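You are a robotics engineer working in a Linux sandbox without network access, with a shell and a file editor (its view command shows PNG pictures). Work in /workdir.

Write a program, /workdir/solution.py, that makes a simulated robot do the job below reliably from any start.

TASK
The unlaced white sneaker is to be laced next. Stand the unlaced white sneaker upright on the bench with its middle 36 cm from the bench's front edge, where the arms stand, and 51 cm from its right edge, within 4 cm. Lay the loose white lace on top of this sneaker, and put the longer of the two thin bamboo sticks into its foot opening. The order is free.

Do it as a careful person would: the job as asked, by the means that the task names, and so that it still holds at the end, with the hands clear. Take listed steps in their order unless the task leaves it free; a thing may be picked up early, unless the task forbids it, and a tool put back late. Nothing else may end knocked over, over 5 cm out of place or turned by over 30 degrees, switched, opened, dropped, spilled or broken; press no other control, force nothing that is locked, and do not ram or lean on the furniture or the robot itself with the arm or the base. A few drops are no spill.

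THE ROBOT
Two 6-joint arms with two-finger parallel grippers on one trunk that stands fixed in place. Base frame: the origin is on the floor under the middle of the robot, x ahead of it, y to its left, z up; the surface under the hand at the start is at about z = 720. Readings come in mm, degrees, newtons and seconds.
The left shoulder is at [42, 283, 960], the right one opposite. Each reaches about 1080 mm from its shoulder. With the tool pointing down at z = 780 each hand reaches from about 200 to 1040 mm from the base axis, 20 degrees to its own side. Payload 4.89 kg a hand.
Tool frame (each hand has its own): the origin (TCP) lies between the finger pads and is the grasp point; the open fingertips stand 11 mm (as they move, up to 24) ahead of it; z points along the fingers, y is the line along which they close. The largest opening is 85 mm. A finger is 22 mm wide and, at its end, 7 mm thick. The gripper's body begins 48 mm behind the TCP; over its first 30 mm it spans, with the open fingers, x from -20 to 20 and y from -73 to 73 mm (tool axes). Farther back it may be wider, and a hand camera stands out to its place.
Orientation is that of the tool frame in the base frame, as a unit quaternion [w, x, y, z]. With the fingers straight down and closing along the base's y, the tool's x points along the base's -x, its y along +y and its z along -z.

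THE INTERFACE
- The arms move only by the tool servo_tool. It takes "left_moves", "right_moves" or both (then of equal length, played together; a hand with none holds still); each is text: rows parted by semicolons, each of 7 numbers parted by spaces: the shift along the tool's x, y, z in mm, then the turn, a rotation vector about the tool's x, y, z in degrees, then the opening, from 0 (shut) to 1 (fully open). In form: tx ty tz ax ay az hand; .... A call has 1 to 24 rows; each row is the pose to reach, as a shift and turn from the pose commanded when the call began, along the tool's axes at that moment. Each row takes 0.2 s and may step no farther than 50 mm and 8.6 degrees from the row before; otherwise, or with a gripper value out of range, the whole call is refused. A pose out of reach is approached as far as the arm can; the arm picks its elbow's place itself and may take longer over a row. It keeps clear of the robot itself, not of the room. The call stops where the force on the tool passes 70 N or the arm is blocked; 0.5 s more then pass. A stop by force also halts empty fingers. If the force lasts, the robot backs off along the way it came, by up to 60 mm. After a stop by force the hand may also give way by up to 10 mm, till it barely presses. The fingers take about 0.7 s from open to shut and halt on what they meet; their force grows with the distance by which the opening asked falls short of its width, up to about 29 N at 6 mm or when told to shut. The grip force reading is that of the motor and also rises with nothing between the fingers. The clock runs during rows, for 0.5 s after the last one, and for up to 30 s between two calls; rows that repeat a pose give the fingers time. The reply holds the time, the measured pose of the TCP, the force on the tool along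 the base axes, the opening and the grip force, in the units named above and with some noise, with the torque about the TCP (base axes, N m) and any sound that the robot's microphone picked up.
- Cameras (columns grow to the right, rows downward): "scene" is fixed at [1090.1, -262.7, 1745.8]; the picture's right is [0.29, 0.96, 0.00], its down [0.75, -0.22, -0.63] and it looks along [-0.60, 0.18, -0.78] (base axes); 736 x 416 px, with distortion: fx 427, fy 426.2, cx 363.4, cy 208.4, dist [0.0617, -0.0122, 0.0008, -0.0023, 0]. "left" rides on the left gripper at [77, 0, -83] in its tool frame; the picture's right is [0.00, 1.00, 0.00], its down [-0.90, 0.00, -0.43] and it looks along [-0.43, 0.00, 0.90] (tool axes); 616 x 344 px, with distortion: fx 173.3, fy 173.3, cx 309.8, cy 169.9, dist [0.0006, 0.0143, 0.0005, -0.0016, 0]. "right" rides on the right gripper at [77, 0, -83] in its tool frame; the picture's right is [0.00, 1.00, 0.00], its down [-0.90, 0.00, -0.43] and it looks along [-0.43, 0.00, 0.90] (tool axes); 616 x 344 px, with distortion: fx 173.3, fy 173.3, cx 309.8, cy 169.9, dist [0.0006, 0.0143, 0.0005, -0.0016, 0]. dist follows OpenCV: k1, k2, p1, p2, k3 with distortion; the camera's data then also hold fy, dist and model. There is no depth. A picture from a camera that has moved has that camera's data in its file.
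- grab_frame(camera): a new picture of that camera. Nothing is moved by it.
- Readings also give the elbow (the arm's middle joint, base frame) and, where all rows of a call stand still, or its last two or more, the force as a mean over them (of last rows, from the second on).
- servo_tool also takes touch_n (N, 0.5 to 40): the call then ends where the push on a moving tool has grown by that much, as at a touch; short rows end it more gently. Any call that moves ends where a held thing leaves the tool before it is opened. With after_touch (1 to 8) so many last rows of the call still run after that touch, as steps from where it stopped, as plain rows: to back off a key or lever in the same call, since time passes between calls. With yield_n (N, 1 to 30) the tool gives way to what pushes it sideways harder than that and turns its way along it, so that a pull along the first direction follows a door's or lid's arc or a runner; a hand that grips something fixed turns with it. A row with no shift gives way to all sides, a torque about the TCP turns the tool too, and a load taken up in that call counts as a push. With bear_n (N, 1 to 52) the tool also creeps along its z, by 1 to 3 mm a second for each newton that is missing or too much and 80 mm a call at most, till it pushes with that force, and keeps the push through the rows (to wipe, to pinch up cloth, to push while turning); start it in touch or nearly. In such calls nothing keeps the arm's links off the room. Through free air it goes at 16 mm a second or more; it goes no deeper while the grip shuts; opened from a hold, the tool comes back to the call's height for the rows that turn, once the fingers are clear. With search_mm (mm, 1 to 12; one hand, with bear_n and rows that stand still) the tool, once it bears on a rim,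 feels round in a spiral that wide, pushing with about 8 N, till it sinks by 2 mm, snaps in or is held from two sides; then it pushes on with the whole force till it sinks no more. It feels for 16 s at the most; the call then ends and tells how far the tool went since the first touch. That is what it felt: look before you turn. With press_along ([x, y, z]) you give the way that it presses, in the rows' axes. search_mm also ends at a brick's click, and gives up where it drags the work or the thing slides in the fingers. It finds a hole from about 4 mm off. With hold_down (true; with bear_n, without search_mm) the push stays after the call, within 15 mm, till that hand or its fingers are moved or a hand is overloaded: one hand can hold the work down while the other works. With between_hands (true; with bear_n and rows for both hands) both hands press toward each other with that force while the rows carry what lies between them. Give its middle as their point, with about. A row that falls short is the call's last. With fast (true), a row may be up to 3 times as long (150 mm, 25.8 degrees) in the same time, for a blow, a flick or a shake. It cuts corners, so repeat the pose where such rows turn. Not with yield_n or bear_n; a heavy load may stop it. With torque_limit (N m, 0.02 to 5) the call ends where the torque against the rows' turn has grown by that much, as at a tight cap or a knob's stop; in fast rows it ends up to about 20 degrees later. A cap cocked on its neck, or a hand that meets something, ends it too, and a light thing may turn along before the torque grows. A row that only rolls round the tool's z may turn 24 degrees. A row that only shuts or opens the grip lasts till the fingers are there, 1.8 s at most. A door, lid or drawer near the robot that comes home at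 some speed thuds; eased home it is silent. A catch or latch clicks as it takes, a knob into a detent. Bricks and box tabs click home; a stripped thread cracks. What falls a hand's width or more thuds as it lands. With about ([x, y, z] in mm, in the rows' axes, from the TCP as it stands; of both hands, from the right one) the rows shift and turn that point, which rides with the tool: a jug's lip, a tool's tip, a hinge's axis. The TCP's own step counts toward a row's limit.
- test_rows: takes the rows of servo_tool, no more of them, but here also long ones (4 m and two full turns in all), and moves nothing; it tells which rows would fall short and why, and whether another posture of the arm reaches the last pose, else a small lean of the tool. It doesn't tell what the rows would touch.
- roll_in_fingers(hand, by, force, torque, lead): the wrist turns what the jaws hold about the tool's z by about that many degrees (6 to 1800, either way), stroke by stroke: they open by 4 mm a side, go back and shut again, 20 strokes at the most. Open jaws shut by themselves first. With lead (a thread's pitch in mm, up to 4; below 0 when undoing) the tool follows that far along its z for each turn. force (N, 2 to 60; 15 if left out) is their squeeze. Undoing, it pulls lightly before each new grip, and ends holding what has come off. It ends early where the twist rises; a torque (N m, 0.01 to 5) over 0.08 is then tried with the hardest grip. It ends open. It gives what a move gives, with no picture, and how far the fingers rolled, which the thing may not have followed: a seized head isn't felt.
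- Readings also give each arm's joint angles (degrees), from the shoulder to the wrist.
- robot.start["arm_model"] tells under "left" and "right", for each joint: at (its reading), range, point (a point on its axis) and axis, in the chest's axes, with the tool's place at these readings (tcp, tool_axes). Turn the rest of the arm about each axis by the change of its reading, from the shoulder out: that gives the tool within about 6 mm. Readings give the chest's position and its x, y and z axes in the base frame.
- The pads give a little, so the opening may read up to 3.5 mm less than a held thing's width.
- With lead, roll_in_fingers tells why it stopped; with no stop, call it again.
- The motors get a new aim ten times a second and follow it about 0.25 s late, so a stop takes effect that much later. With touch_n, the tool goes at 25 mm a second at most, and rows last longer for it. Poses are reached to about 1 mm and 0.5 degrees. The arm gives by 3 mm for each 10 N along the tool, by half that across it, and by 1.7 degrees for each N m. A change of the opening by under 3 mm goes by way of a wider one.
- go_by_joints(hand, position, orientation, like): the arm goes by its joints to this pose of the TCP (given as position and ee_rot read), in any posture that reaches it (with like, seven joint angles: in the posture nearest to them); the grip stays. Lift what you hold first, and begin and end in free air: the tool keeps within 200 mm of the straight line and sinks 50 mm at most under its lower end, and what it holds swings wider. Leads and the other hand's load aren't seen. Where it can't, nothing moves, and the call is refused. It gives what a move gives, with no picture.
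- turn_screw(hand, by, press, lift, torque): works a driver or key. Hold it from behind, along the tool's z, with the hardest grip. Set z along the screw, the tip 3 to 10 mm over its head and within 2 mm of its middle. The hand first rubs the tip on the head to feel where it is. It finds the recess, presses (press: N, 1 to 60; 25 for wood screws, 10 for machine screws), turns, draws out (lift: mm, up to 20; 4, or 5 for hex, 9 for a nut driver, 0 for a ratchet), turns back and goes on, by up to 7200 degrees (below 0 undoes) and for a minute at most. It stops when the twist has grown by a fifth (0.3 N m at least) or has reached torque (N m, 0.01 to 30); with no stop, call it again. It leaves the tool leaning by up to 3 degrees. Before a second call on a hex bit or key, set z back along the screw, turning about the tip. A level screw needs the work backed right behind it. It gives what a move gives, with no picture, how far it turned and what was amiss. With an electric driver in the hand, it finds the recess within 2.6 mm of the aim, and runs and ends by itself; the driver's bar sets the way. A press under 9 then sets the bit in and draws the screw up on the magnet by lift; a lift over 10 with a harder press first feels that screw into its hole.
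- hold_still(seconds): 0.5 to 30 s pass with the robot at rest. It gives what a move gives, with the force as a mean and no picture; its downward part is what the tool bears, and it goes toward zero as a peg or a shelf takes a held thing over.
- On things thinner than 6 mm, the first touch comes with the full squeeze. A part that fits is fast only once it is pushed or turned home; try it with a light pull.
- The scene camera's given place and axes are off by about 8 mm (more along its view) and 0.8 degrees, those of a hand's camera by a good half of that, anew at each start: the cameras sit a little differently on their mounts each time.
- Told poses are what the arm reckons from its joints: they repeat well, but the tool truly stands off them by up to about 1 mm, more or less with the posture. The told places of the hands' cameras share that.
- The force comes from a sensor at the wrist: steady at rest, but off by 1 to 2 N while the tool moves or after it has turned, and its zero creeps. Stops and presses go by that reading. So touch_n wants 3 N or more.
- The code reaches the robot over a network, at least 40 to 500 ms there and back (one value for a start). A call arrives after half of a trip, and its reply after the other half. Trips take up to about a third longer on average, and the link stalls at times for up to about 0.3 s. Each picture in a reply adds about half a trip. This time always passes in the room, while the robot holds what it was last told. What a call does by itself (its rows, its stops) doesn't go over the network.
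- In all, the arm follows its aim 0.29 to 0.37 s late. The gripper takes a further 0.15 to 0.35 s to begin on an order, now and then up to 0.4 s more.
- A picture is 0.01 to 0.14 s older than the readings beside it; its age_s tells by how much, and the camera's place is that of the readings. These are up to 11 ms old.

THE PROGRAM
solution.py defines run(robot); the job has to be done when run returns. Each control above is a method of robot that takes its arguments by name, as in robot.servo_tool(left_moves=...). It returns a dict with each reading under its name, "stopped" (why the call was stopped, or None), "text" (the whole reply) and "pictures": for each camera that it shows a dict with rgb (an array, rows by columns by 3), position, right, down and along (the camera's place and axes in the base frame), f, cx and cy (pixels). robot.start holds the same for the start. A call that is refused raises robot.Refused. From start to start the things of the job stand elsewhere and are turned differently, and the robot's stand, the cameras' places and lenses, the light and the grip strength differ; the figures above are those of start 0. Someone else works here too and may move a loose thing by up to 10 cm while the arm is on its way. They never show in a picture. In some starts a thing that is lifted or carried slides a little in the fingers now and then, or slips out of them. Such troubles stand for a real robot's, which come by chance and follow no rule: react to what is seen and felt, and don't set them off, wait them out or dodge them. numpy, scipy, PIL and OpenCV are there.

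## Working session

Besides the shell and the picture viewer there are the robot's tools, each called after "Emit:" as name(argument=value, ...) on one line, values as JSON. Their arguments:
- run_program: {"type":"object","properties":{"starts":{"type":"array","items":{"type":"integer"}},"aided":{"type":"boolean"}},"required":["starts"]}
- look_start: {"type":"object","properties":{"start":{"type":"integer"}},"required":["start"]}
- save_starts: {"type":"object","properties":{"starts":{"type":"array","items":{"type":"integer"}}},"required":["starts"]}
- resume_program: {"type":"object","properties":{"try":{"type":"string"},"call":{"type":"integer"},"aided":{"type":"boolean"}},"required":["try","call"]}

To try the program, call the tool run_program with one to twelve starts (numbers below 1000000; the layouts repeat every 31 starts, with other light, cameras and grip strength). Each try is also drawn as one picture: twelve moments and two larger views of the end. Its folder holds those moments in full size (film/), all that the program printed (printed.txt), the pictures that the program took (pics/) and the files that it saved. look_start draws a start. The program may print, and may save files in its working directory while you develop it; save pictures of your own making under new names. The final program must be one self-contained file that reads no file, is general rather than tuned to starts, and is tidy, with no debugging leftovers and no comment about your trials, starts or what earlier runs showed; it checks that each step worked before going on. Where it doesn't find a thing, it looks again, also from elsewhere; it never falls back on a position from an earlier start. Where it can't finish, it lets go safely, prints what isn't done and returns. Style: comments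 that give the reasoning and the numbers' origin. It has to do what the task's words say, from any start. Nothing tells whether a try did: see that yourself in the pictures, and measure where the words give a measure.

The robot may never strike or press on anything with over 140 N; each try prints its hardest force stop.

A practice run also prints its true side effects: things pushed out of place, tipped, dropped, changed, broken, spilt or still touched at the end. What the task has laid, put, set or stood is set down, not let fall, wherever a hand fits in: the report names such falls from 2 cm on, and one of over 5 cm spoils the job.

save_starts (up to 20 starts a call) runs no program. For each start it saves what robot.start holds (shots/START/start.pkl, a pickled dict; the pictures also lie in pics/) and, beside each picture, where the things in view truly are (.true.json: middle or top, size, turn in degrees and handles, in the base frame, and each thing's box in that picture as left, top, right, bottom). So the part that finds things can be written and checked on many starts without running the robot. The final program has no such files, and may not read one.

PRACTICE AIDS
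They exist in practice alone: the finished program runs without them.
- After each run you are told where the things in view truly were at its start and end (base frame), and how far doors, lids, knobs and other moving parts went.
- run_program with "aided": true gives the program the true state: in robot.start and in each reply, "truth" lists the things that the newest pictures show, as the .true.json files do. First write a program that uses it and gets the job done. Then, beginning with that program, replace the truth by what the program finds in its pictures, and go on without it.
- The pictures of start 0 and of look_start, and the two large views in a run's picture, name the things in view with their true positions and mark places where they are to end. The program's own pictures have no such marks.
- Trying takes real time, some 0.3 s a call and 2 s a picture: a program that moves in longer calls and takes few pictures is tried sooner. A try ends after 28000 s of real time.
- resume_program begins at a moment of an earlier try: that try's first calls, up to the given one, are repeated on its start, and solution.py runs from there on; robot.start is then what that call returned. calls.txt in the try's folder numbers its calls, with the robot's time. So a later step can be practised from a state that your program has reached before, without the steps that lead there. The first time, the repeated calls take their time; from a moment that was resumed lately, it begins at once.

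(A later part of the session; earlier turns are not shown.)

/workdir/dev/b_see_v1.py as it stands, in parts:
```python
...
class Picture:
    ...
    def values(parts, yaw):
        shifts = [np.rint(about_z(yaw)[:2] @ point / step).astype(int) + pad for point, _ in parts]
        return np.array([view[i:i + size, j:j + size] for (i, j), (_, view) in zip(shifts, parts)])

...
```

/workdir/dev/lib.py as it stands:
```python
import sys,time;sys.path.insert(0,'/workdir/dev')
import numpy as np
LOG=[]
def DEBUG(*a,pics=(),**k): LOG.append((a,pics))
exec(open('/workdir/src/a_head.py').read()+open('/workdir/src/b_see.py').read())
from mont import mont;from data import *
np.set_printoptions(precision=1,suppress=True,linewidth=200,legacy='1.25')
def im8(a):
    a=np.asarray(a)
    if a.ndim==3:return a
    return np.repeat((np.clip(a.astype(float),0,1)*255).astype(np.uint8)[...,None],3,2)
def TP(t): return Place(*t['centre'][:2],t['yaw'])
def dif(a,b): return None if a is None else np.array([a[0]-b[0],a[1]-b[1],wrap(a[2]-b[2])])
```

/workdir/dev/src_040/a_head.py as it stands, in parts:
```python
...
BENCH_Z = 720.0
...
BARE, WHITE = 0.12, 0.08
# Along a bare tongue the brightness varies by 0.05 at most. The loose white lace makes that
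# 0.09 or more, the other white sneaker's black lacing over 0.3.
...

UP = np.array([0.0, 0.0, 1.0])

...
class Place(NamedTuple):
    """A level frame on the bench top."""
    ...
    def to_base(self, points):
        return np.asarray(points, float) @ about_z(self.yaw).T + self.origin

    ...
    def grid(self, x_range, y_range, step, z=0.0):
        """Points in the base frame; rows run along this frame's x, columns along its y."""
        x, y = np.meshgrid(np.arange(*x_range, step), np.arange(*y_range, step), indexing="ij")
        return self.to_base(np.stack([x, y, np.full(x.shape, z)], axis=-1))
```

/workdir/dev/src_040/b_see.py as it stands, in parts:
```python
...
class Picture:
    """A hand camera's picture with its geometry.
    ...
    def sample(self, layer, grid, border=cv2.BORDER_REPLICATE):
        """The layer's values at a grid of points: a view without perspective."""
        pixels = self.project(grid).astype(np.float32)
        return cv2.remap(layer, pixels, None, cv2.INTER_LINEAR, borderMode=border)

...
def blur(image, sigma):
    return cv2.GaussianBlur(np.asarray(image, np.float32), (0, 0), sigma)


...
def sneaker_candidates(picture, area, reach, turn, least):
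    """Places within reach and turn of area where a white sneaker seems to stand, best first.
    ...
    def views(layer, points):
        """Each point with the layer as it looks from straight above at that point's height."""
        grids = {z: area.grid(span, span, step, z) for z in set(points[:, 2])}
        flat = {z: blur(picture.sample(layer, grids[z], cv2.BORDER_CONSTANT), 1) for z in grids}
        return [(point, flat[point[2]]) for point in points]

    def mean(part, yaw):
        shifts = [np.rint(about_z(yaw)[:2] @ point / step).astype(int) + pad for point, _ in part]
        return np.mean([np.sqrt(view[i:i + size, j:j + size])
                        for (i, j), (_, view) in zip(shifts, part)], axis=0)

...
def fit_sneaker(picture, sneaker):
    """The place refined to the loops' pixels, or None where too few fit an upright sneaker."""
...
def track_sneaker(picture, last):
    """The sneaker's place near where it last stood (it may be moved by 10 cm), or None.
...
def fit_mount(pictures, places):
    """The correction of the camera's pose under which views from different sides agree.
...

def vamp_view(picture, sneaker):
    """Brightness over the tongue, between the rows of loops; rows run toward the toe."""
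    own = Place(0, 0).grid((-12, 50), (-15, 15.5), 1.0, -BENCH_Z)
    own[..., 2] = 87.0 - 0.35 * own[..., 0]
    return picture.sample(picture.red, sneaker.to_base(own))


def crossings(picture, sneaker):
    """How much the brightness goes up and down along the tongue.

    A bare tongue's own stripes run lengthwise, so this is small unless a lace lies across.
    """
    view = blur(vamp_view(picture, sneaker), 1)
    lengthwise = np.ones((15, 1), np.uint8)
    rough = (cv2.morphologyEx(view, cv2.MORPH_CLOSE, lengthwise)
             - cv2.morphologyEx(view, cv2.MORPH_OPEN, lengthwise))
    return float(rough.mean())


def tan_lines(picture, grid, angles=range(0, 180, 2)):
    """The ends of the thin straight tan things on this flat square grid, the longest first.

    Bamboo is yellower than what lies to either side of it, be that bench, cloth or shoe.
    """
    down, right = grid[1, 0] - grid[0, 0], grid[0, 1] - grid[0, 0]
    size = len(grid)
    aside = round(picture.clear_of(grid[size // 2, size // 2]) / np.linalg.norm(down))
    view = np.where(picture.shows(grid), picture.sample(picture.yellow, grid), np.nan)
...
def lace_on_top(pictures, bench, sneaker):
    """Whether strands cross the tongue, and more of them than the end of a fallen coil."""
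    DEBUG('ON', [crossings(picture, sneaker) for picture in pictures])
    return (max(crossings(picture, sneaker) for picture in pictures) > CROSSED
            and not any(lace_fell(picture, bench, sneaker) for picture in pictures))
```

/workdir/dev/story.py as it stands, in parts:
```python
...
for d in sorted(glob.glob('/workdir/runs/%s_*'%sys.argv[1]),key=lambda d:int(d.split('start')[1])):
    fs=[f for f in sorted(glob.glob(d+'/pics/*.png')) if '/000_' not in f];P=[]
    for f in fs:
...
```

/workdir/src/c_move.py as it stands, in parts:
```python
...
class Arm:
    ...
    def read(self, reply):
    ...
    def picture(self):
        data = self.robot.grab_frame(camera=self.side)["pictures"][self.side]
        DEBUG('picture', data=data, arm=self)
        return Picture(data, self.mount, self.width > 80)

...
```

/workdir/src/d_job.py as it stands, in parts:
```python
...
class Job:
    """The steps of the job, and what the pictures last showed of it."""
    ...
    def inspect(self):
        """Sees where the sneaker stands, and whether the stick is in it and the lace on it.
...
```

```bash
cd /workdir && ls runs | tail -60 | tr '\n' ' '; ls runs/040_start1020 runs/040_start1020/pics | tail -50 | tr '\n' ' '; cat runs/040_start1020/pics/133_right.json; cat dev/data.py dev/mont.py dev/grid.py dev/x_cycle.py
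```

```text
031_start28 031_start29 031_start30 032_start51 032_start52 032_start53 032_start54 032_start55 032_start56 032_start57 032_start58 032_start59 032_start60 032_start61 032_start85 033_start57 034_start57 035_start57 036_start57 037_start57 038_start186 038_start187 038_start188 038_start189 038_start190 038_start191 038_start192 038_start193 038_start194 038_start209 038_start212 038_start214 039_start195 039_start196 039_start197 039_start198 039_start199 039_start200 039_start201 039_start202 039_start203 039_start204 039_start205 039_start207 040_start1012 040_start1013 040_start1014 040_start1015 040_start1016 040_start1017 040_start1018 040_start1019 040_start1020 040_start1021 040_start1022 040_start1024 041_start1020 042_start1020 043_start1020 044_start1020 009_right.json 009_right.png 015_left.json 015_left.png 017_left.json 017_left.png 020_left.json 020_left.png 024_left.json 024_left.png 047_right.json 047_right.png 049_right.json 049_right.png 052_right.json 052_right.png 054_right.json 054_right.png 057_right.json 057_right.png 059_right.json 059_right.png 064_right.json 064_right.png 076_right.json 076_right.png 083_right.json 083_right.png 089_right.json 089_right.png 091_right.json 091_right.png 094_right.json 094_right.png 096_right.json 096_right.png 100_right.json 100_right.png 105_right.json 105_right.png 119_right.json 119_right.png 122_right.json 122_right.png 133_right.json 133_right.png 135_right.json 135_right.png 137_right.json 137_right.png {"position": [578.5, -139.0, 1049.7], "right": [0.5772, 0.8167, -0.0003], "down": [0.8164, -0.577, -0.0243], "along": [-0.0201, 0.0138, -0.9997], "f": 173.3, "cx": 309.8, "cy": 169.9, "fy": 173.3, "dist": [0.0006, 0.0143, 0.0005, -0.0016, 0], "model": "radial", "age_s": 0.07}import pickle,glob
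def survey():
    for f in sorted(glob.glob('/workdir/runs/008_*/views.pkl')):
        yield f.split('/')[-2],pickle.load(open(f,'rb'))
import sys,glob,numpy as np
from PIL import Image,ImageDraw
def mont(files,out,cols=2,scale=1.0):
    ims=[(Image.open(f).convert('RGB') if isinstance(f,str) else Image.fromarray(f)) for f in files]
    w=int(max(i.width for i in ims)*scale);h=int(max(i.height for i in ims)*scale)
    rows=(len(ims)+cols-1)//cols
    M=Image.new('RGB',(w*cols,h*rows))
    for k,i in enumerate(ims):
        i=i.resize((int(i.width*scale),int(i.height*scale)),Image.LANCZOS)
        if isinstance(files[k],str): ImageDraw.Draw(i).text((3,3),'/'.join(files[k].split('/')[-3::2]),fill=(255,255,0))
        M.paste(i,((k%cols)*w,(k//cols)*h))
    M.save(out)
if __name__=='__main__':
    mont(sys.argv[4:],sys.argv[1],int(sys.argv[2]),float(sys.argv[3]))
"""grid.py RUN first step [cols]: crops of a run's own pictures"""
import sys;sys.path.insert(0,'/workdir/dev')
from lib import *
import pickle,glob
from PIL import Image,ImageDraw
V=[]
for d in sorted(sum((glob.glob('/workdir/runs/%s_*'%r) for r in sys.argv[1].split(',')),[])):
    P=pickle.load(open(d+'/views.pkl','rb'))
    for i in range(len(P)):
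        if i%int(sys.argv[3]) in map(int,sys.argv[2].split(',')):
            im=Image.fromarray(np.asarray(P[i][0]['rgb'],np.uint8)).crop((228,110,388,270)).resize((240,240),Image.LANCZOS).point(lambda v:255*(v/255)**.6);ImageDraw.Draw(im).text((3,3),'%s %d'%(d.split('/')[-1],i),fill=(255,255,0));V.append(np.array(im))
mont(V,'/tmp/a.png',int(sys.argv[4]) if len(sys.argv)>4 else 6,1)
def tr(robot,arm,name):
    t=[t for t in robot.grab_frame(camera=arm.side)['truth'] if t['name']==name];return t[0] if t else None
_K=[]
def _run(robot):
    j=Job(robot);arm=j.arm;j.find_bench();j.find_sneaker();j.stick_in=True
    sw=Arm.sweep_shut
    def sweep(self):sw(self);self.picture();_K.append(_P[-1])
    Arm.sweep_shut=sweep
    for w in range(CYCLES):
        g=j.lay_lace(Place(*HOME[:2]));arm=j.arm
        n=len(_P);pl,pics=j.measure_sneaker(j.sneaker);_K.extend(_P[n:])
        t=tr(robot,arm,'white lace');s=tr(robot,arm,'unlaced white sneaker');S=Place(*s['centre'][:2],s['yaw'])
        print(w,g.yaw,g.pitch,[l[6:] for l in _L if l.startswith('SWEPT')][-1],S.to_own(t['centre']).round(),t['top_z']-720,[round(crossings(p,pl),2) for p in pics])
        if t['centre'][2]<785:break
        c=np.r_[S.to_own(t['centre'])[:2],0];c[2]=87-.35*c[0]+1;tips=FINGERTIP*UP
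        arm.travel(S.to_base(c)+110*UP,-90,-18);arm.move(S.to_base(c),step=8,point=tips);arm.shut();arm.rise(step=12)
        p=np.array(HOME);arm.move(p+160*UP,[-30,-80,20][w%3],0,step=25);arm.move(p,step=10)
        for o in (.3,.6,1):arm.move(opening=o)
    _P[:]=_K
CYCLES=8;HOME=[340,-210,750.]
```

```bash
cd /workdir && for d in runs/03[0-9]_* runs/044*; do [ -f $d/log.txt ] && echo "$d $(grep '^ON' $d/log.txt | tail -1)"; done | awk '{print $1,$3,$4}' | sed 's/runs.//' | column -c 200
```

```text
bash: column: command not found
```

```bash
cd /workdir && python3 - <<'E'
import glob,re,os
for d in sorted(glob.glob('runs/0[23]*')):
    f=d+'/log.txt'
    if os.path.exists(f):
        t=re.findall(r'^ON (.*)',open(f).read(),re.M)
        if t: print(d[5:].replace('start',''),t[-1].replace(' ',''),end=' | ')
E
```

```text
022_14 [0.018,0.018] | 023_14 [0.187,0.137] | 024_14 [0.070,0.034] | 025_0 [0.305,0.176] | 025_11 [0.278,0.154] | 025_12 [0.282,0.139] | 025_14 [0.241,0.146] | 025_15 [0.280,0.153] | 025_16 [0.207,0.118] | 025_17 [0.252,0.175] | 025_18 [0.248,0.110] | 025_19 [0.261,0.174] | 025_2 [0.290,0.182] | 025_35 [0.236,0.177] | 025_5 [0.204,0.123] | 026_63 [0.260,0.212] | 026_65 [0.395,0.227] | 026_66 [0.304,0.161] | 026_68 [0.345,0.224] | 026_69 [0.291,0.223] | 026_70 [0.210,0.068] | 026_71 [0.272,0.188] | 026_72 [0.212,0.113] | 026_75 [0.314,0.195] | 026_79 [0.205,0.100] | 026_81 [0.160,0.085] | 026_93 [0.304,0.155] | 027_100 [0.286,0.174] | 027_102 [0.213,0.110] | 027_105 [0.305,0.156] | 027_108 [0.248,0.204] | 027_109 [0.356,0.192] | 027_111 [0.258,0.138] | 027_126 [0.216,0.140] | 027_135 [0.303,0.128] | 027_63 [0.278,0.205] | 027_69 [0.237,0.176] | 027_94 [0.361,0.206] | 027_96 [0.405,0.219] | 028_127 [0.337,0.292] | 028_129 [0.255,0.175] | 028_138 [0.326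,0.194] | 029_155 [0.324,0.201] | 029_156 [0.212,0.142] | 029_157 [0.267,0.155] | 029_158 [0.365,0.238] | 029_160 [0.307,0.212] | 029_161 [0.223,0.184] | 029_164 [0.380,0.200] | 029_166 [0.353,0.197] | 029_168 [0.313,0.183] | 029_171 [0.206,0.141] | 029_172 [0.308,0.119] | 029_174 [0.322,0.188] | 030_155 [0.233,0.152] | 032_51 [0.200,0.203] | 032_52 [0.247,0.177] | 032_53 [0.294,0.189] | 032_54 [0.267,0.150] | 032_55 [0.365,0.130] | 032_56 [0.363,0.191] | 032_57 [0.020,0.027] | 032_58 [0.274,0.204] | 032_59 [0.323,0.242] | 032_60 [0.376,0.262] | 032_61 [0.328,0.226] | 032_85 [0.220,0.185] | 035_57 [0.252,0.180] | 036_57 [0.201,0.110] | 037_57 [0.016,0.020] | 038_186 [0.288,0.162] | 038_187 [0.303,0.171] | 038_188 [0.324,0.199] | 038_189 [0.308,0.232] | 038_190 [0.431,0.189] | 038_191 [0.321,0.171] | 038_192 [0.260,0.166] | 038_193 [0.335,0.216] | 038_194 [0.206,0.160] | 038_209 [0.190,0.154] | 038_212 [0.260,0.189] | 038_214 [0.303,0.140] | 039_195 [0.183,0.136] | 039_196 [0.140,0.151] | 039_197 [0.278,0.193] | 039_198 [0.245,0.128] | 039_199 [0.244,0.184] | 039_200 [0.404,0.237] | 039_201 [0.277,0.155] | 039_202 [0.280,0.198] | 039_203 [0.258,0.143] | 039_204 [0.188,0.153] | 039_205 [0.260,0.216] | 039_207 [0.231,0.208] | 
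```

```bash
cd /workdir && python3 dev/grid.py 044 0,1,2 3 6 && python3 - <<'E'
from PIL import Image
ims=[Image.open(f'/workdir/runs/040_start1020/pics/{n}_right.png').convert('RGB').crop((180,0,440,220)).resize((520,440),Image.LANCZOS) for n in (133,135,137)]
M=Image.new('RGB',(1560,440))
for i,m in enumerate(ims):M.paste(m,(520*i,0))
M.save('/tmp/b.png')
E
```

```text
(no output)
```

View /tmp/a.png

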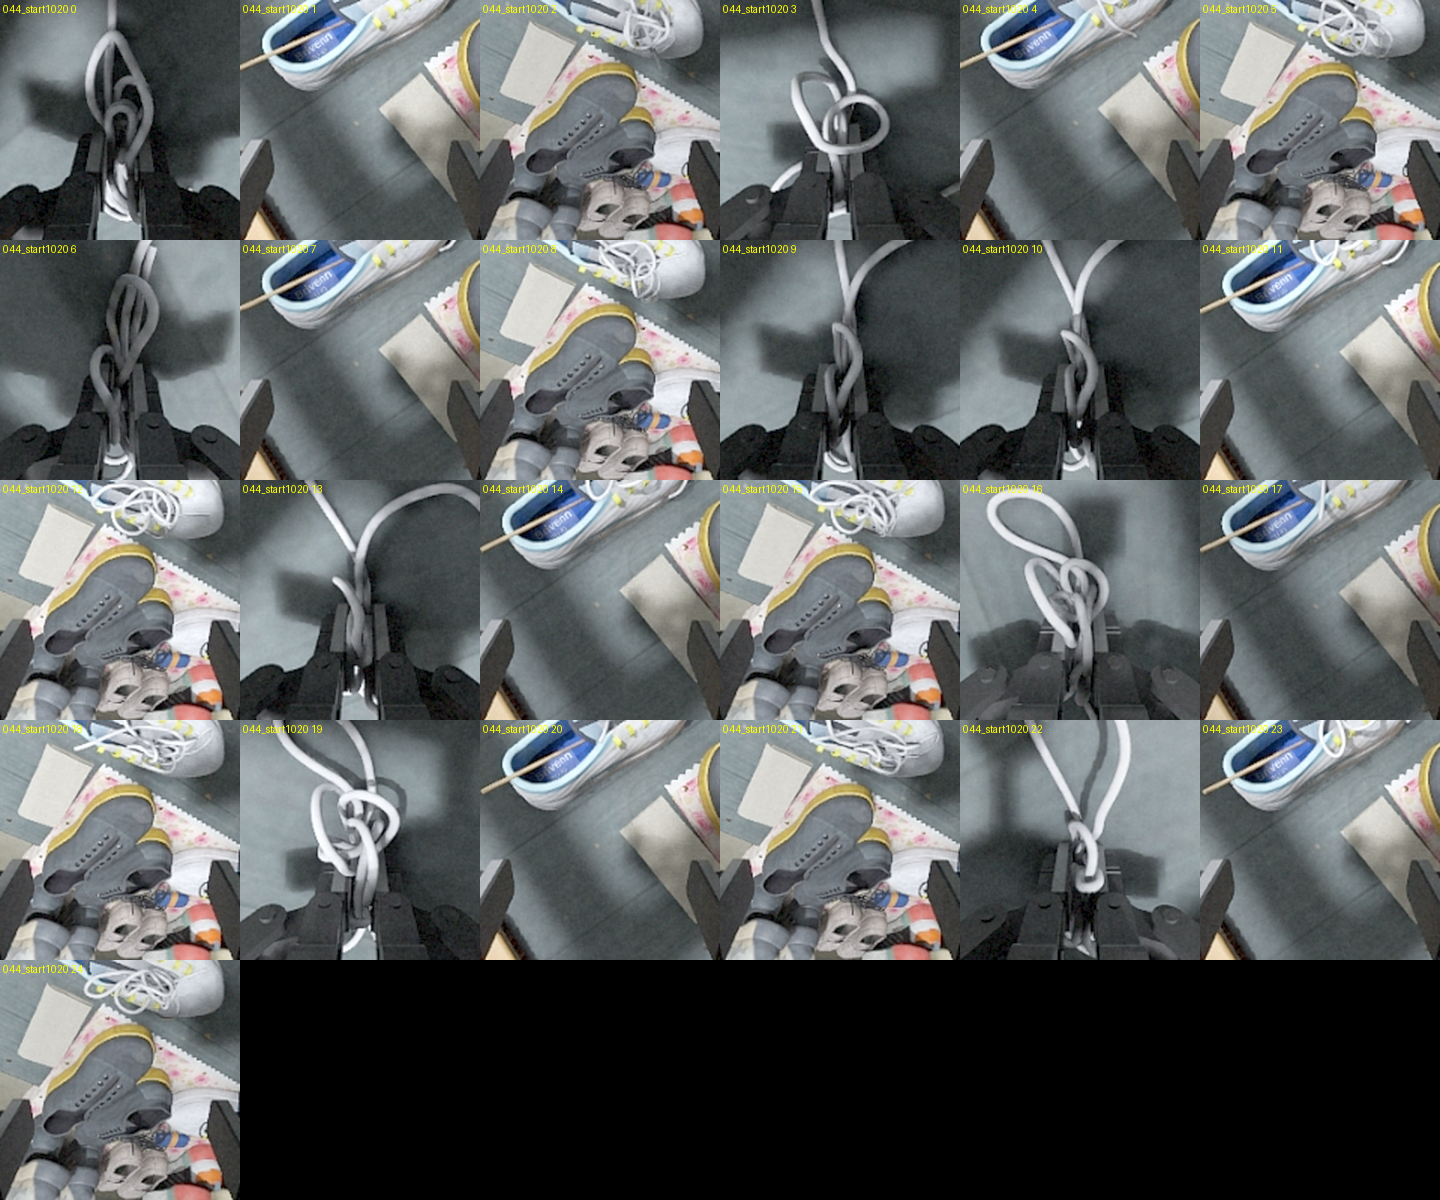

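View /tmp/b.png

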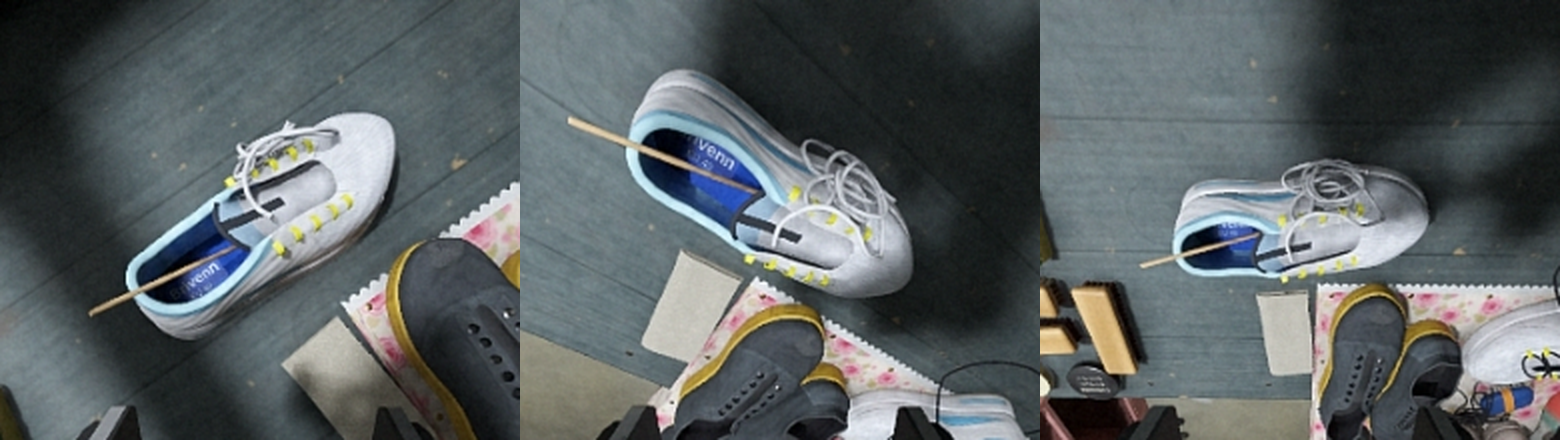

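```bash
cd /workdir && cat > dev/ontop.py <<'E'
import sys;sys.path.insert(0,'/workdir/dev')
from lib import *
import glob,json,pickle,os
from PIL import Image
from multiprocessing import Pool
def load(f):
    d=json.load(open(f.replace('.png','.json')));d={k:(np.array(v) if isinstance(v,list) else v) for k,v in d.items()};d['rgb']=np.array(Image.open(f).convert('RGB'));return d
def one(d):
    fs=[f for f in sorted(glob.glob(d+'/pics/*.png')) if 'scene' not in f][-3:-1]
    if len(fs)<2:return None
    P=[Picture(load(f),np.zeros(6),True) for f in fs]
    c=sneaker_candidates(P[0],Place(450,-230,90),200,30,.2)
    if not c:return None
    pl=[track_sneaker(p,c[0]) for p in P]
    if None in pl:return None
    m=fit_mount(P,pl)
    for p in P:p.mount=m
    s=track_sneaker(P[1],pl[1])
    if s is None:return None
    return d.split('/')[-1].replace('start',''),[p.data for p in P],m,tuple(s)
if __name__=='__main__':
    ds=sorted(sum((glob.glob('/workdir/runs/%s_*'%r) for r in sys.argv[1:]),[]))
    R=[r for r in Pool(4).map(one,ds) if r]
    pickle.dump(R,open('/workdir/dev/ontop.pkl','wb'));print(len(R),len(ds))
E
nproc; time python3 dev/ontop.py 024 025 026 027 029 031 032 038 039 040
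python3 - <<'E'
import sys;sys.path.insert(0,'/workdir/dev')
from lib import *
R=pickle.load(open('/workdir/dev/ontop.pkl','rb'))
o=[]
for n,D,m,s in R:
    c=[round(crossings(Picture(d,m,True),Place(*s)),3) for d in D];o.append((max(c),min(c),n))
print(sorted(o)[:14])
E
```

```text
2
107 108
[(0.074, 0.035, '024_14'), (0.089, 0.052, '040_1020'), (0.151, 0.142, '039_196'), (0.159, 0.087, '026_81'), (0.182, 0.137, '039_195'), (0.19, 0.157, '039_204'), (0.193, 0.177, '040_1022'), (0.196, 0.121, '025_16'), (0.196, 0.155, '038_209'), (0.202, 0.164, '040_1021'), (0.21, 0.114, '026_72'), (0.211, 0.163, '038_194'), (0.211, 0.206, '032_51'), (0.212, 0.101, '026_79')]
real	0m21.321s
user	0m41.180s
sys	0m0.776s
```

```bash
cd /workdir && cat runs/044_start1020/printed.txt; tail -40 runs/040_start1020/calls.txt | cut -c1-160; grep -n "push" src/*.py
```

```text
Laying the lace.
0 -40.0 0.0 0.100 13.2 [39. 10. 86.] 117.0 [0.15, 0.09]
Laying the lace.
1 10.0 0.0 -0.100 4.8 [33. -8. 80.] 114.0 [0.3, 0.16]
Laying the lace.
2 -120.0 0.0 -0.100 7.9 [32. -5. 81.] 120.0 [0.18, 0.15]
Laying the lace.
3 -30.0 0.0 0.100 8.9 [29. -6. 84.] 108.0 [0.25, 0.22]
Laying the lace.
4 -30.0 0.0 0.0 10.1 [27. -6. 85.] 110.0 [0.26, 0.2]
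Laying the lace.
5 80.0 0.0 0.0 8.4 [31.  4. 83.] 113.0 [0.28, 0.15]
Laying the lace.
6 20.0 0.0 0.0 8.9 [40.  3. 82.] 109.0 [0.2, 0.14]
Laying the lace.
7 150.0 0.0 0.299 8.9 [26. -7. 85.] 111.0 [0.32, 0.19]
rounds 0
70 157.2 s grab_frame
71 161.2 s servo_tool
72 161.6 s grab_frame
73 164.8 s servo_tool
74 165.2 s grab_frame
75 165.8 s test_rows
76 168.0 s servo_tool
77 169.6 s servo_tool
78 170.0 s grab_frame
79 170.6 s test_rows
80 172.5 s servo_tool
81 178.5 s servo_tool
82 178.9 s grab_frame
83 180.5 s servo_tool
84 182.5 s servo_tool
85 184.6 s servo_tool
86 186.6 s servo_tool
87 188.6 s servo_tool
88 190.0 s servo_tool
89 192.1 s servo_tool
90 194.3 s servo_tool
91 198.1 s servo_tool
92 200.9 s servo_tool
93 201.3 s grab_frame
94 204.8 s servo_tool
95 207.6 s servo_tool
96 207.9 s grab_frame
97 212.3 s servo_tool
98 213.8 s servo_tool
99 215.1 s servo_tool
100 217.1 s servo_tool
101 218.5 s servo_tool
102 220.0 s servo_tool
103 222.9 s servo_tool
104 226.2 s servo_tool
105 226.6 s grab_frame
106 230.3 s servo_tool
107 230.7 s grab_frame
108 233.6 s servo_tool
109 233.9 s grab_frame
src/c_move.py:67:        self.push = -float(self.axes[:, 2] @ reply[f"{self.side}_ft_force"])
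```

```bash
cd /workdir && python3 - <<'E'
import re
p='src/a_head.py';s=open(p).read()
old=s[s.index("# Along a bare tongue"):s.index("UP = np.array")]
new='''# Along a bare tongue the brightness varies by 0.05 at most. A strand or two of the white lace make
# that up to 0.09, its whole coil 0.15 or more, the other white sneaker's black lacing over 0.3.
CROSSED, LACED = 0.115, 0.15

'''
open(p,'w').write(s.replace(old,new))
p='src/c_move.py';s=open(p).read()
s=s.replace('''        self.push = -float(self.axes[:, 2] @ reply[f"{self.side}_ft_force"])\n''','')
open(p,'w').write(s)
E
cat > dev/x_side.py <<'E'
_fs=Job.find_sneaker
def _f(self):
    _fs(self);self.stick_in=self.lace_on=True;self.inspect()
Job.find_sneaker=_f
E
python3 dev/build.py dev dev/x_side.py
```

```text
1240 lines
```

Emit:
resume_program(try="040_start1020", call=103)

```text
start 1020: the program ran to its end; ended at 271 s after 25 calls; force stops 0; side effects: none; picture: runs/045_start1020/film.png
truly, at the start (base frame, mm): unlaced white sneaker middle [337.0, 218.0, 773.0], turned 1.0 degrees; workbench top [485.0, 30.0, 720.0], turned -90.0 degrees; white lace middle [301.0, -207.0, 727.0]; bamboo lacing stick middle [520.0, 175.0, 722.0], turned 65.0 degrees; cream polishing rag middle [672.0, -83.0, 726.0], its own corners [[593.0, -57.0, 723.0], [595.0, -58.0, 729.0], [744.0, -47.0, 729.0], [742.0, -44.0, 723.0]], 55% lying open; striped lace middle [629.0, 347.0, 750.0]; white sneaker middle [641.0, 295.0, 773.0], turned -54.0 degrees; black canvas shoe middle [707.0, 18.0, 764.0], turned 169.0 degrees; shoe cleaner spray trigger middle [459.0, -481.0, 900.0], turned to -0.0 degrees (shut 0.0, open 20.0); brown dusting brush middle [655.0, -335.0, 737.0], turned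 -2.0 degrees; sponge middle [500.0, -400.0, 736.0]
truly, at the end (base frame, mm): unlaced white sneaker middle [494.0, -67.0, 773.0], turned 91.0 degrees; workbench top [485.0, 30.0, 720.0], turned -90.0 degrees; white lace middle [450.0, -43.0, 778.0]; bamboo lacing stick middle [496.0, -140.0, 792.0], turned 92.0 degrees; cream polishing rag middle [672.0, -83.0, 726.0], its own corners [[593.0, -57.0, 723.0], [595.0, -58.0, 729.0], [744.0, -47.0, 729.0], [742.0, -44.0, 723.0]], 55% lying open; black canvas shoe middle [707.0, 18.0, 764.0], turned 169.0 degrees; shoe cleaner spray trigger middle [459.0, -481.0, 900.0], turned to -0.0 degrees (shut 0.0, open 20.0)
truly, parts that move: shoe cleaner spray trigger turns from 0 (shut) to 20 (open) degrees: -0 at the start, -0 to -0 on the way, -0 at the end
Done: the sneaker stands at its place, with the stick in it and the lace on top.
rounds 1
```

```bash
cd /workdir && grep -E "^(ON|BARE|MEASURE|STATE)" runs/045_start1020/log.txt | cut -c1-200
```

```text
MEASURE [Place(x=500.038, y=-72.640, yaw=91.751), Place(x=500.084, y=-65.330, yaw=91.536)]
BARE [0.087, 0.052]
MEASURE [Place(x=494.816, y=-68.067, yaw=91.528), Place(x=495.199, y=-68.368, yaw=91.695)]
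ON [0.055, 0.079]
MEASURE [Place(x=494.702, y=-68.600, yaw=92.101), Place(x=495.375, y=-68.655, yaw=91.073)]
ON [0.062, 0.096]
MEASURE [Place(x=495.130, y=-68.341, yaw=90.820), Place(x=495.608, y=-67.958, yaw=91.885)]
ON [0.075, 0.131]
STATE Place(x=495.608, y=-67.958, yaw=91.885) []
```

```bash
cd /workdir && cat > /tmp/m.py <<'E'
import sys;sys.path.insert(0,'/workdir/dev')
from lib import *
R=pickle.load(open('/workdir/dev/ontop.pkl','rb'))
V=pickle.load(open('/workdir/runs/045_start1020/views.pkl','rb'))
S=[(n,[Picture(d,m,True) for d in D],Place(*s)) for n,D,m,s in R]
for k in (-7,-5,-3): S.append(('BAD%d'%k,[Picture(*V[k]),Picture(*V[k+1])],Place(495.3,-68.3,91.5)))
def view(p,s,x0=-12,x1=50,w=15):
    own = Place(0, 0).grid((x0, x1), (-w, w+.5), 1.0, -BENCH_Z)
    own[..., 2] = 87.0 - 0.35 * own[..., 0]
    return blur(p.sample(p.red, s.to_base(own)),1)
def rough(v,k=15):
    k=np.ones((k,1),np.uint8);return cv2.morphologyEx(v,cv2.MORPH_CLOSE,k)-cv2.morphologyEx(v,cv2.MORPH_OPEN,k)
F={'mean':lambda p,s:rough(view(p,s)).mean(),
 'median':lambda p,s:np.median(rough(view(p,s))),
 'p40':lambda p,s:np.percentile(rough(view(p,s)),40),
 'median60':lambda p,s:np.median(rough(view(p,s,0,60))),
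 'median55':lambda p,s:np.median(rough(view(p,s,-5,55))),
 'share.1':lambda p,s:(rough(view(p,s))>.1).mean(),
 'minhalf':lambda p,s:min(rough(view(p,s))[:,:15].mean(),rough(view(p,s))[:,16:].mean()),
}
if __name__=='__main__':
  for k,f in F.items():
    o=[([round(float(f(p,s)),3) for p in P],n) for n,P,s in S]
    print(k,'max',[(max(c),n) for c,n in sorted(o,key=lambda o:max(o[0]))[:9]])
    print(k,'mean',[(round(np.mean(c),3),n) for c,n in sorted(o,key=lambda o:np.mean(o[0]))[:9]])
E
python3 /tmp/m.py
```

```text
mean max [(0.074, '024_14'), (0.079, 'BAD-7'), (0.089, '040_1020'), (0.092, 'BAD-5'), (0.136, 'BAD-3'), (0.151, '039_196'), (0.159, '026_81'), (0.182, '039_195'), (0.19, '039_204')]
mean mean [(0.054, '024_14'), (0.067, 'BAD-7'), (0.07, '040_1020'), (0.075, 'BAD-5'), (0.107, 'BAD-3'), (0.123, '026_81'), (0.144, '026_70'), (0.146, '039_196'), (0.156, '026_79')]
median max [(0.02, '024_14'), (0.028, 'BAD-7'), (0.033, '040_1020'), (0.053, 'BAD-5'), (0.074, 'BAD-3'), (0.091, '026_81'), (0.118, '039_195'), (0.122, '039_196'), (0.144, '039_204')]
median mean [(0.019, '024_14'), (0.024, 'BAD-7'), (0.027, '040_1020'), (0.038, 'BAD-5'), (0.045, 'BAD-3'), (0.078, '026_81'), (0.102, '039_195'), (0.111, '039_196'), (0.115, '026_70')]
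p40 max [(0.013, '024_14'), (0.022, 'BAD-7'), (0.025, '040_1020'), (0.038, 'BAD-5'), (0.051, '026_81'), (0.057, 'BAD-3'), (0.089, '039_196'), (0.091, '039_195'), (0.107, '039_204')]
p40 mean [(0.012, '024_14'), (0.017, 'BAD-7'), (0.02, '040_1020'), (0.026, 'BAD-5'), (0.033, 'BAD-3'), (0.049, '026_81'), (0.078, '039_195'), (0.08, '039_196'), (0.081, '026_70')]
median60 max [(0.026, 'BAD-7'), (0.028, '040_1020'), (0.05, 'BAD-5'), (0.056, '024_14'), (0.063, 'BAD-3'), (0.104, '039_196'), (0.112, '026_70'), (0.112, '038_209'), (0.124, '025_5')]
median60 mean [(0.021, 'BAD-7'), (0.024, '040_1020'), (0.034, 'BAD-5'), (0.039, 'BAD-3'), (0.043, '024_14'), (0.09, '039_196'), (0.093, '026_70'), (0.108, '025_5'), (0.109, '025_16')]
median55 max [(0.024, 'BAD-7'), (0.025, '040_1020'), (0.033, '024_14'), (0.046, 'BAD-5'), (0.054, 'BAD-3'), (0.125, '039_196'), (0.127, '038_209'), (0.129, '026_81'), (0.131, '026_70')]
median55 mean [(0.02, 'BAD-7'), (0.021, '040_1020'), (0.028, '024_14'), (0.034, 'BAD-5'), (0.035, 'BAD-3'), (0.096, '026_70'), (0.104, '039_196'), (0.106, '026_81'), (0.109, '025_5')]
share.1 max [(0.176, 'BAD-7'), (0.214, '024_14'), (0.214, '040_1020'), (0.285, 'BAD-5'), (0.288, 'BAD-3'), (0.465, '026_81'), (0.567, '039_195'), (0.573, '039_196'), (0.622, '039_204')]
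share.1 mean [(0.156, '024_14'), (0.16, 'BAD-7'), (0.18, '040_1020'), (0.217, 'BAD-5'), (0.253, 'BAD-3'), (0.402, '026_81'), (0.485, '026_70'), (0.508, '039_195'), (0.536, '039_196')]
minhalf max [(0.03, '024_14'), (0.069, 'BAD-7'), (0.076, '040_1020'), (0.081, 'BAD-5'), (0.084, '039_196'), (0.095, '026_81'), (0.127, 'BAD-3'), (0.146, '026_70'), (0.146, '032_54')]
minhalf mean [(0.026, '024_14'), (0.06, '040_1020'), (0.06, 'BAD-7'), (0.069, 'BAD-5'), (0.08, '026_81'), (0.082, '039_196'), (0.09, 'BAD-3'), (0.104, '026_70'), (0.127, '027_126')]
```

```bash
cd /workdir && cat > /tmp/m2.py <<'E'
exec(open('/tmp/m.py').read().split("if __name__")[0])
import re,os
B=[]
for d in sorted(glob.glob('/workdir/runs/0*')):
    if not os.path.exists(d+'/log.txt') or not os.path.exists(d+'/views.pkl'):continue
    L=open(d+'/log.txt').read().split('\n');V=None
    for i,l in enumerate(L):
        if l.startswith('BARE'):
            try:
                pics=[int(x.split()[1]) for x in L[:i] if x.startswith('  PIC')][-2:]
                pl=eval([x for x in L[:i] if x.startswith('MEASURE')][-1][8:])
                V=V or pickle.load(open(d+'/views.pkl','rb'))
                P=[Picture(V[k][0],V[k][1],True) for k in pics]
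                m=fit_mount(P,pl)
                for p in P:p.mount=m
                s=track_sneaker(P[1],pl[1])
                B.append((max(round(float(F['median55'](p,s)),3) for p in P),max(eval(l[5:])),d[14:]))
            except Exception as e:pass
B.sort();print(len(B),B[:3],B[-14:])
E
python3 /tmp/m2.py
```

```text
109 [(0.01, 0.024, '027_start108'), (0.01, 0.027, '039_start201'), (0.011, 0.023, '032_start55')] [(0.026, 0.038, '026_start69'), (0.026, 0.038, '039_start203'), (0.027, 0.034, '038_start192'), (0.027, 0.035, '032_start53'), (0.027, 0.04, '027_start69'), (0.028, 0.032, '039_start199'), (0.028, 0.044, '027_start100'), (0.029, 0.044, '039_start202'), (0.03, 0.047, '025_start11'), (0.032, 0.042, '029_start164'), (0.033, 0.042, '027_start109'), (0.033, 0.043, '029_start171'), (0.034, 0.038, '026_start71'), (0.287, 0.026, '044_start1020')]
```

```bash
cd /workdir && cat > /tmp/m3.py <<'E'
exec(open('/tmp/m.py').read().split("if __name__")[0])
import re,os
B=[]
for d in sorted(glob.glob('/workdir/runs/008*'))+sorted(glob.glob('/workdir/runs/039*')):
    V=pickle.load(open(d+'/views.pkl','rb'))
    V=[v if isinstance(v,dict) else v[0] for v in (V.values() if isinstance(V,dict) else V)]
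    V=sorted(V,key=lambda v:np.linalg.norm(np.array(v['position'])-[640,295,790]))[:2]
    for v in V:
        p=Picture(v,np.zeros(6),True)
        for c in sneaker_candidates(p,Place(640,295,0),80,180,.2)[:1]:
            s=fit_sneaker(p,c)
            if s:print(d[14:],round(np.linalg.norm(np.array(v['position'])-[640,295,790])),np.round(s),round(F['median55'](p,s),3),round(F['mean'](p,s),3))
E
python3 /tmp/m3.py
```

```text
Traceback (most recent call last):
  File "/tmp/m3.py", line 7, in <module>
    V=sorted(V,key=lambda v:np.linalg.norm(np.array(v['position'])-[640,295,790]))[:2]
      ~~~~~~^^^^^^^^^^^^^^^^^^^^^^^^^^^^^^^^^^^^^^^^^^^^^^^^^^^^^^^^^^^^^^^^^^^^^^
  File "/tmp/m3.py", line 7, in <lambda>
    V=sorted(V,key=lambda v:np.linalg.norm(np.array(v['position'])-[640,295,790]))[:2]
                                                    ~^^^^^^^^^^^^
TypeError: string indices must be integers, not 'str'
```

```bash
cd /workdir && python3 - <<'E'
import pickle
V=pickle.load(open('runs/008_start32/views.pkl','rb'))
print(type(V),len(V));v=V[0];print([type(x) if not isinstance(x,dict) else list(x)[:12] for x in v])
E
sed -i "s/V=\[v if isinstance(v,dict) else v\[0\] for v in (V.values() if isinstance(V,dict) else V)\]/V=[x for v in V for x in v if isinstance(x,dict) and 'rgb' in x]/" /tmp/m3.py; python3 /tmp/m3.py
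```

```text
<class 'list'> 9
[<class 'str'>, <class 'str'>, ['position', 'right', 'down', 'along', 'f', 'cx', 'cy', 'fy', 'dist', 'model', 'age_s', 'rgb'], ['unlaced white sneaker', 'workbench', 'white lace', 'bamboo lacing stick', 'cream polishing rag', 'black canvas shoe', 'striped lace', 'white sneaker', 'shoe cleaner spray trigger', 'brown dusting brush', 'shoe cleaner spray', 'sponge']]
008_start32 430 [662. 279. -56.] 0.151 0.116
008_start43 336 [724. 292. -55.] 0.111 0.179
008_start50 424 [638. 240. -55.] 0.17 0.222
039_start195 344 [684. 245. -54.] 0.303 0.257
039_start197 366 [640. 243. -54.] 0.282 0.267
039_start199 343 [694. 244. -54.] 0.213 0.28
039_start200 344 [687. 242. -55.] 0.288 0.334
039_start201 347 [693. 250. -55.] 0.26 0.276
039_start203 372 [682. 209. -54.] 0.059 0.103
039_start204 343 [686. 244. -54.] 0.324 0.314
039_start205 363 [639. 240. -55.] 0.252 0.312
039_start207 389 [630. 209. -54.] 0.06 0.105
```

```bash
cd /workdir && python3 - <<'E'
p='src/a_head.py';s=open(p).read()
old=s[s.index("# Along a bare tongue"):s.index("UP = np.array")]
new='''# Along a tongue that is bare but for a strand or two, the brightness varies by 0.05 at most.
# The white lace's coil makes that 0.12 or more, the other white sneaker's black lacing about 0.3.
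CROSSED = 0.08

'''
open(p,'w').write(s.replace(old,new))
p='src/b_see.py';s=open(p).read()
old=s[s.index("def vamp_view"):s.index("def tan_lines")]
new='''def crossings(picture, sneaker):
    """How much the brightness goes up and down along most of the tongue, between the rows of loops.

    A bare tongue's own stripes run lengthwise, so this is small unless a lace lies across.
    """
    own = Place(0, 0).grid((-5, 55), (-15, 15.5), 1.0, -BENCH_Z)
    own[..., 2] = 87.0 - 0.35 * own[..., 0]
    view = blur(picture.sample(picture.red, sneaker.to_base(own)), 1)
    lengthwise = np.ones((15, 1), np.uint8)
    return float(np.median(cv2.morphologyEx(view, cv2.MORPH_CLOSE, lengthwise)
                           - cv2.morphologyEx(view, cv2.MORPH_OPEN, lengthwise)))


'''
s=s.replace(old,new)
s=s.replace('"""Whether strands cross the tongue, and more of them than the end of a fallen coil."""','"""Whether the coil covers the tongue, rather than hanging off it by its ends."""')
open(p,'w').write(s)
p='src/d_job.py';s=open(p).read()
s=s.replace("< LACED","< CROSSED")
open(p,'w').write(s)
E
grep -n "LACED\|vamp_view" src/*.py; python3 dev/build.py dev dev/x_side.py
```

```text
1234 lines
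```

Emit:
resume_program(try="040_start1020", call=103)

```text
start 1020: the program ran to its end; ended at 644 s after 213 calls; force stops 0; side effects: unlaced white sneaker was let fall 3 cm into its place; picture: runs/046_start1020/film.png
truly, at the start (base frame, mm): unlaced white sneaker middle [337.0, 218.0, 773.0], turned 1.0 degrees; workbench top [485.0, 30.0, 720.0], turned -90.0 degrees; white lace middle [301.0, -207.0, 727.0]; bamboo lacing stick middle [520.0, 175.0, 722.0], turned 65.0 degrees; cream polishing rag middle [672.0, -83.0, 726.0], its own corners [[593.0, -57.0, 723.0], [595.0, -58.0, 729.0], [744.0, -47.0, 729.0], [742.0, -44.0, 723.0]], 55% lying open; striped lace middle [629.0, 347.0, 750.0]; white sneaker middle [641.0, 295.0, 773.0], turned -54.0 degrees; black canvas shoe middle [707.0, 18.0, 764.0], turned 169.0 degrees; shoe cleaner spray trigger middle [459.0, -481.0, 900.0], turned to -0.0 degrees (shut 0.0, open 20.0); brown dusting brush middle [655.0, -335.0, 737.0], turned -2.0 degrees; sponge middle [500.0, -400.0, 736.0]
truly, at the end (base frame, mm): unlaced white sneaker middle [492.0, -78.0, 773.0], turned 92.0 degrees; white lace middle [324.0, -109.0, 729.0]; bamboo lacing stick middle [496.0, -101.0, 749.0], turned 93.0 degrees; cream polishing rag middle [672.0, -83.0, 726.0], its own corners [[593.0, -57.0, 723.0], [595.0, -58.0, 729.0], [744.0, -47.0, 729.0], [742.0, -44.0, 723.0]], 55% lying open; black canvas shoe middle [707.0, 18.0, 764.0], turned 169.0 degrees; shoe cleaner spray trigger middle [459.0, -481.0, 900.0], turned to -0.0 degrees (shut 0.0, open 20.0)
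truly, parts that move: shoe cleaner spray trigger turns from 0 (shut) to 20 (open) degrees: -0 at the start, -0 to -0 on the way, -0 at the end
Laying the lace.
Moving the sneaker.
The white lace wasn't found.
Moving the sneaker.
It slipped out of the fingers.
Moving the sneaker.
It slipped out of the fingers.
Not finished: the lace isn't on the sneaker.
rounds 4
```

```bash
cd /workdir && grep -vE "^(cand|loops|IN|line|mount)" runs/046_start1020/log.txt | cut -c1-150 | awk '/STATE/{f=1} f' | head -330 | grep -vE "^  [lr] t.* w8[45]\.[0-9] F.*\] $" | tr '\n' ';' | sed 's/;  PIC/ P/g; s/STATE/\nSTATE/g'
```

```text
STATE Place(x=494.664, y=-68.484, yaw=92.129) ["the lace isn't on the sneaker"] P 11;lace 0.359 2596.0 P 12 P 13;MEASURE [Place(x=497.093, y=-72.936, yaw=91.669), Place(x=493.547, y=-75.471, yaw=92.145)] P 14;lace 0.125 940.0 P 15;lace 0.207 3844.0 P 16;lace 0.164 1268.0 P 17;lace 0.140 460.0 P 18;lace 0.295 2144.0 P 19;lace 0.078 460.0 P 20;lace 0.241 3944.0 P 21;lace 0.125 1212.0 P 22;lace 0.225 3860.0 P 23;lace 0.188 1836.0 P 24;lace 0.156 604.0 P 25;lace 0.275 1196.0 P 26;lace 0.255 3220.0 P 27;lace 0.088 560.0 P 28;lace 0.239 2396.0 P 29;lace 0.084 532.0 P 30;lace 0.176 468.0 P 31;lace 0.340 3876.0 P 32;lace 0.233 3660.0;GRIP 18.189 655.391 [251.4 771.4 731. ] 70.0 0.0 P 33;lace 0.019 132.0 P 34;TRACK Place(x=492.235, y=-70.051, yaw=92.674);room;END Place(x=377.056, y=-150.663, yaw=105) 147.222;SPOT [ 432.7 -114.3  720. ] 164.939 P 35;TRACK Place(x=492.390, y=-70.354, yaw=91.938);  l t403.0 [ 495.6 -115.4  785.3] y-88 p-0 w73.9 F[ 2.1 -0.1  1.9] ;  l t405.2 [ 494.7 -115.3  820.8] y-88 p-0 w73.9 F[-0.4 -0.2 -3.3] ;  l t407.1 [ 435.  -159.3  821.8] y-88 p-0 w73.9 F[-0.2  0.4 -3.3] ;  l t408.7 [ 445.5 -157.1  821.8] y-75 p-0 w73.9 F[-0.2  0.  -3.4] ;  l t410.7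 [ 389.8 -193.9  823.2] y-75 p-0 w72.0 F[ 0.1  0.1 -3.8] ;  l t414.3 [ 390.3 -194.5  796.9] y-75 p-0 w72.0 F[ 1.1 -1.2  0.6] stopped in row 14 (left hand): the force on the tool changed by as much as was aske;  l t416.3 [ 390.2 -194.3  796.2] y-75 p-0 w72.0 F[-0.1 -0.4 -0.6] stopped in row 5 (left hand): the force on the tool changed by as much as was asked P 36 P 37;MEASURE [Place(x=381.506, y=-144.049, yaw=106.982), Place(x=377.735, y=-143.996, yaw=106.679)];ON [0.0, 0.016] P 38;lace 0.225 812.0 P 39;lace 0.343 1324.0 P 40;lace 0.050 384.0 P 41;lace 0.239 4520.0 P 42;lace 0.139 836.0 P 43;lace 0.208 824.0 P 44;lace 0.283 1468.0 P 45;lace 0.061 556.0 P 46;lace 0.133 1616.0 P 47;lace 0.234 4144.0 P 48;lace 0.129 1228.0 P 49;lace 0.232 1276.0 P 50;lace 0.150 728.0 P 51;lace 0.200 836.0 P 52;lace 0.188 1288.0 P 53;lace 0.265 1168.0 P 54;lace 0.251 2876.0 P 55;lace 0.081 524.0 P 56;lace 0.244 2488.0 P 57;lace 0.088 556.0 P 58;lace 0.162 648.0 P 59;lace 0.340 3760.0 P 60;lace 0.231 3740.0;GRIP 18.038 691.925 [251.1 771.3 731. ] 70.0 0.0 P 61;lace 0.021 144.0 P 62 P 63;MEASURE [Place(x=381.284, y=-143.822, yaw=107.386), Place(x=377.556, y=-143.902, yaw=106.664)];ON [0.009, 0.018];
STATE Place(x=377.556, y=-143.902, yaw=106.664) ["the sneaker isn't at its place", "the lace isn't on the sneaker"] P 64;TRACK Place(x=381.287, y=-147.527, yaw=108.309);room;END Place(x=497.056, y=-70.663, yaw=90) 0.0;SPOT [402.7  20.7 720. ] 169.779 P 65;TRACK Place(x=378.748, y=-146.245, yaw=107.390);  r t584.4 [ 393.7 -188.5  784.5] y-72 p0 w74.9 F[-0.2 -0.2  0.4] ;  r t586.6 [ 393.  -188.9  821.6] y-72 p0 w74.9 F[-0.2  0.4 -3.6] ;  r t590.1 [418.5 -22.1 823.4] y-72 p0 w66.0 F[-0.2 -0.7 -0.7] stopped in row 10 (right hand): the held thing left the tool; the commanded pose is now P 66 P 67;MEASURE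 [Place(x=408.106, y=3.390, yaw=103.215), Place(x=408.116, y=3.177, yaw=103.558)];ON [0.021, 0.017];
STATE Place(x=408.116, y=3.177, yaw=103.558) ["the sneaker isn't at its place", "the lace isn't on the sneaker"] P 68;TRACK Place(x=408.616, y=2.975, yaw=103.206);room;END Place(x=497.056, y=-70.663, yaw=90) 0.0;SPOT [447.7 -39.3 720. ] 92.179 P 69;TRACK Place(x=407.268, y=3.162, yaw=102.650);  r t620.2 [418.5 -41.  785.1] y-77 p0 w73.7 F[1.  1.5 2.2] ;  r t622.3 [418.  -41.  820.8] y-77 p-0 w73.7 F[ 0.9 -0.1 -3.7] ;  r t624.1 [458.5 -83.  821.9] y-77 p-0 w73.7 F[-0.3  0.8 -3.4] ;  r t625.8 [449.  -83.3 822.1] y-90 p0 w73.7 F[ 0.7 -0.7 -3.1] ;  r t628.5 [ 498.1 -115.9  821.8] y-90 p0 w66.5 F[0.8 0.  0.2] stopped in row 4 (right hand): the held thing left the tool; the commanded pose is now  P 70 P 71;MEASURE [Place(x=493.620, y=-79.387, yaw=92.574), Place(x=493.461, y=-79.122, yaw=92.709)];ON [0.018, 0.016];
STATE Place(x=493.461, y=-79.122, yaw=92.709) ["the lace isn't on the sneaker"] P 72;TRACK Place(x=493.180, y=-79.468, yaw=92.884);
```

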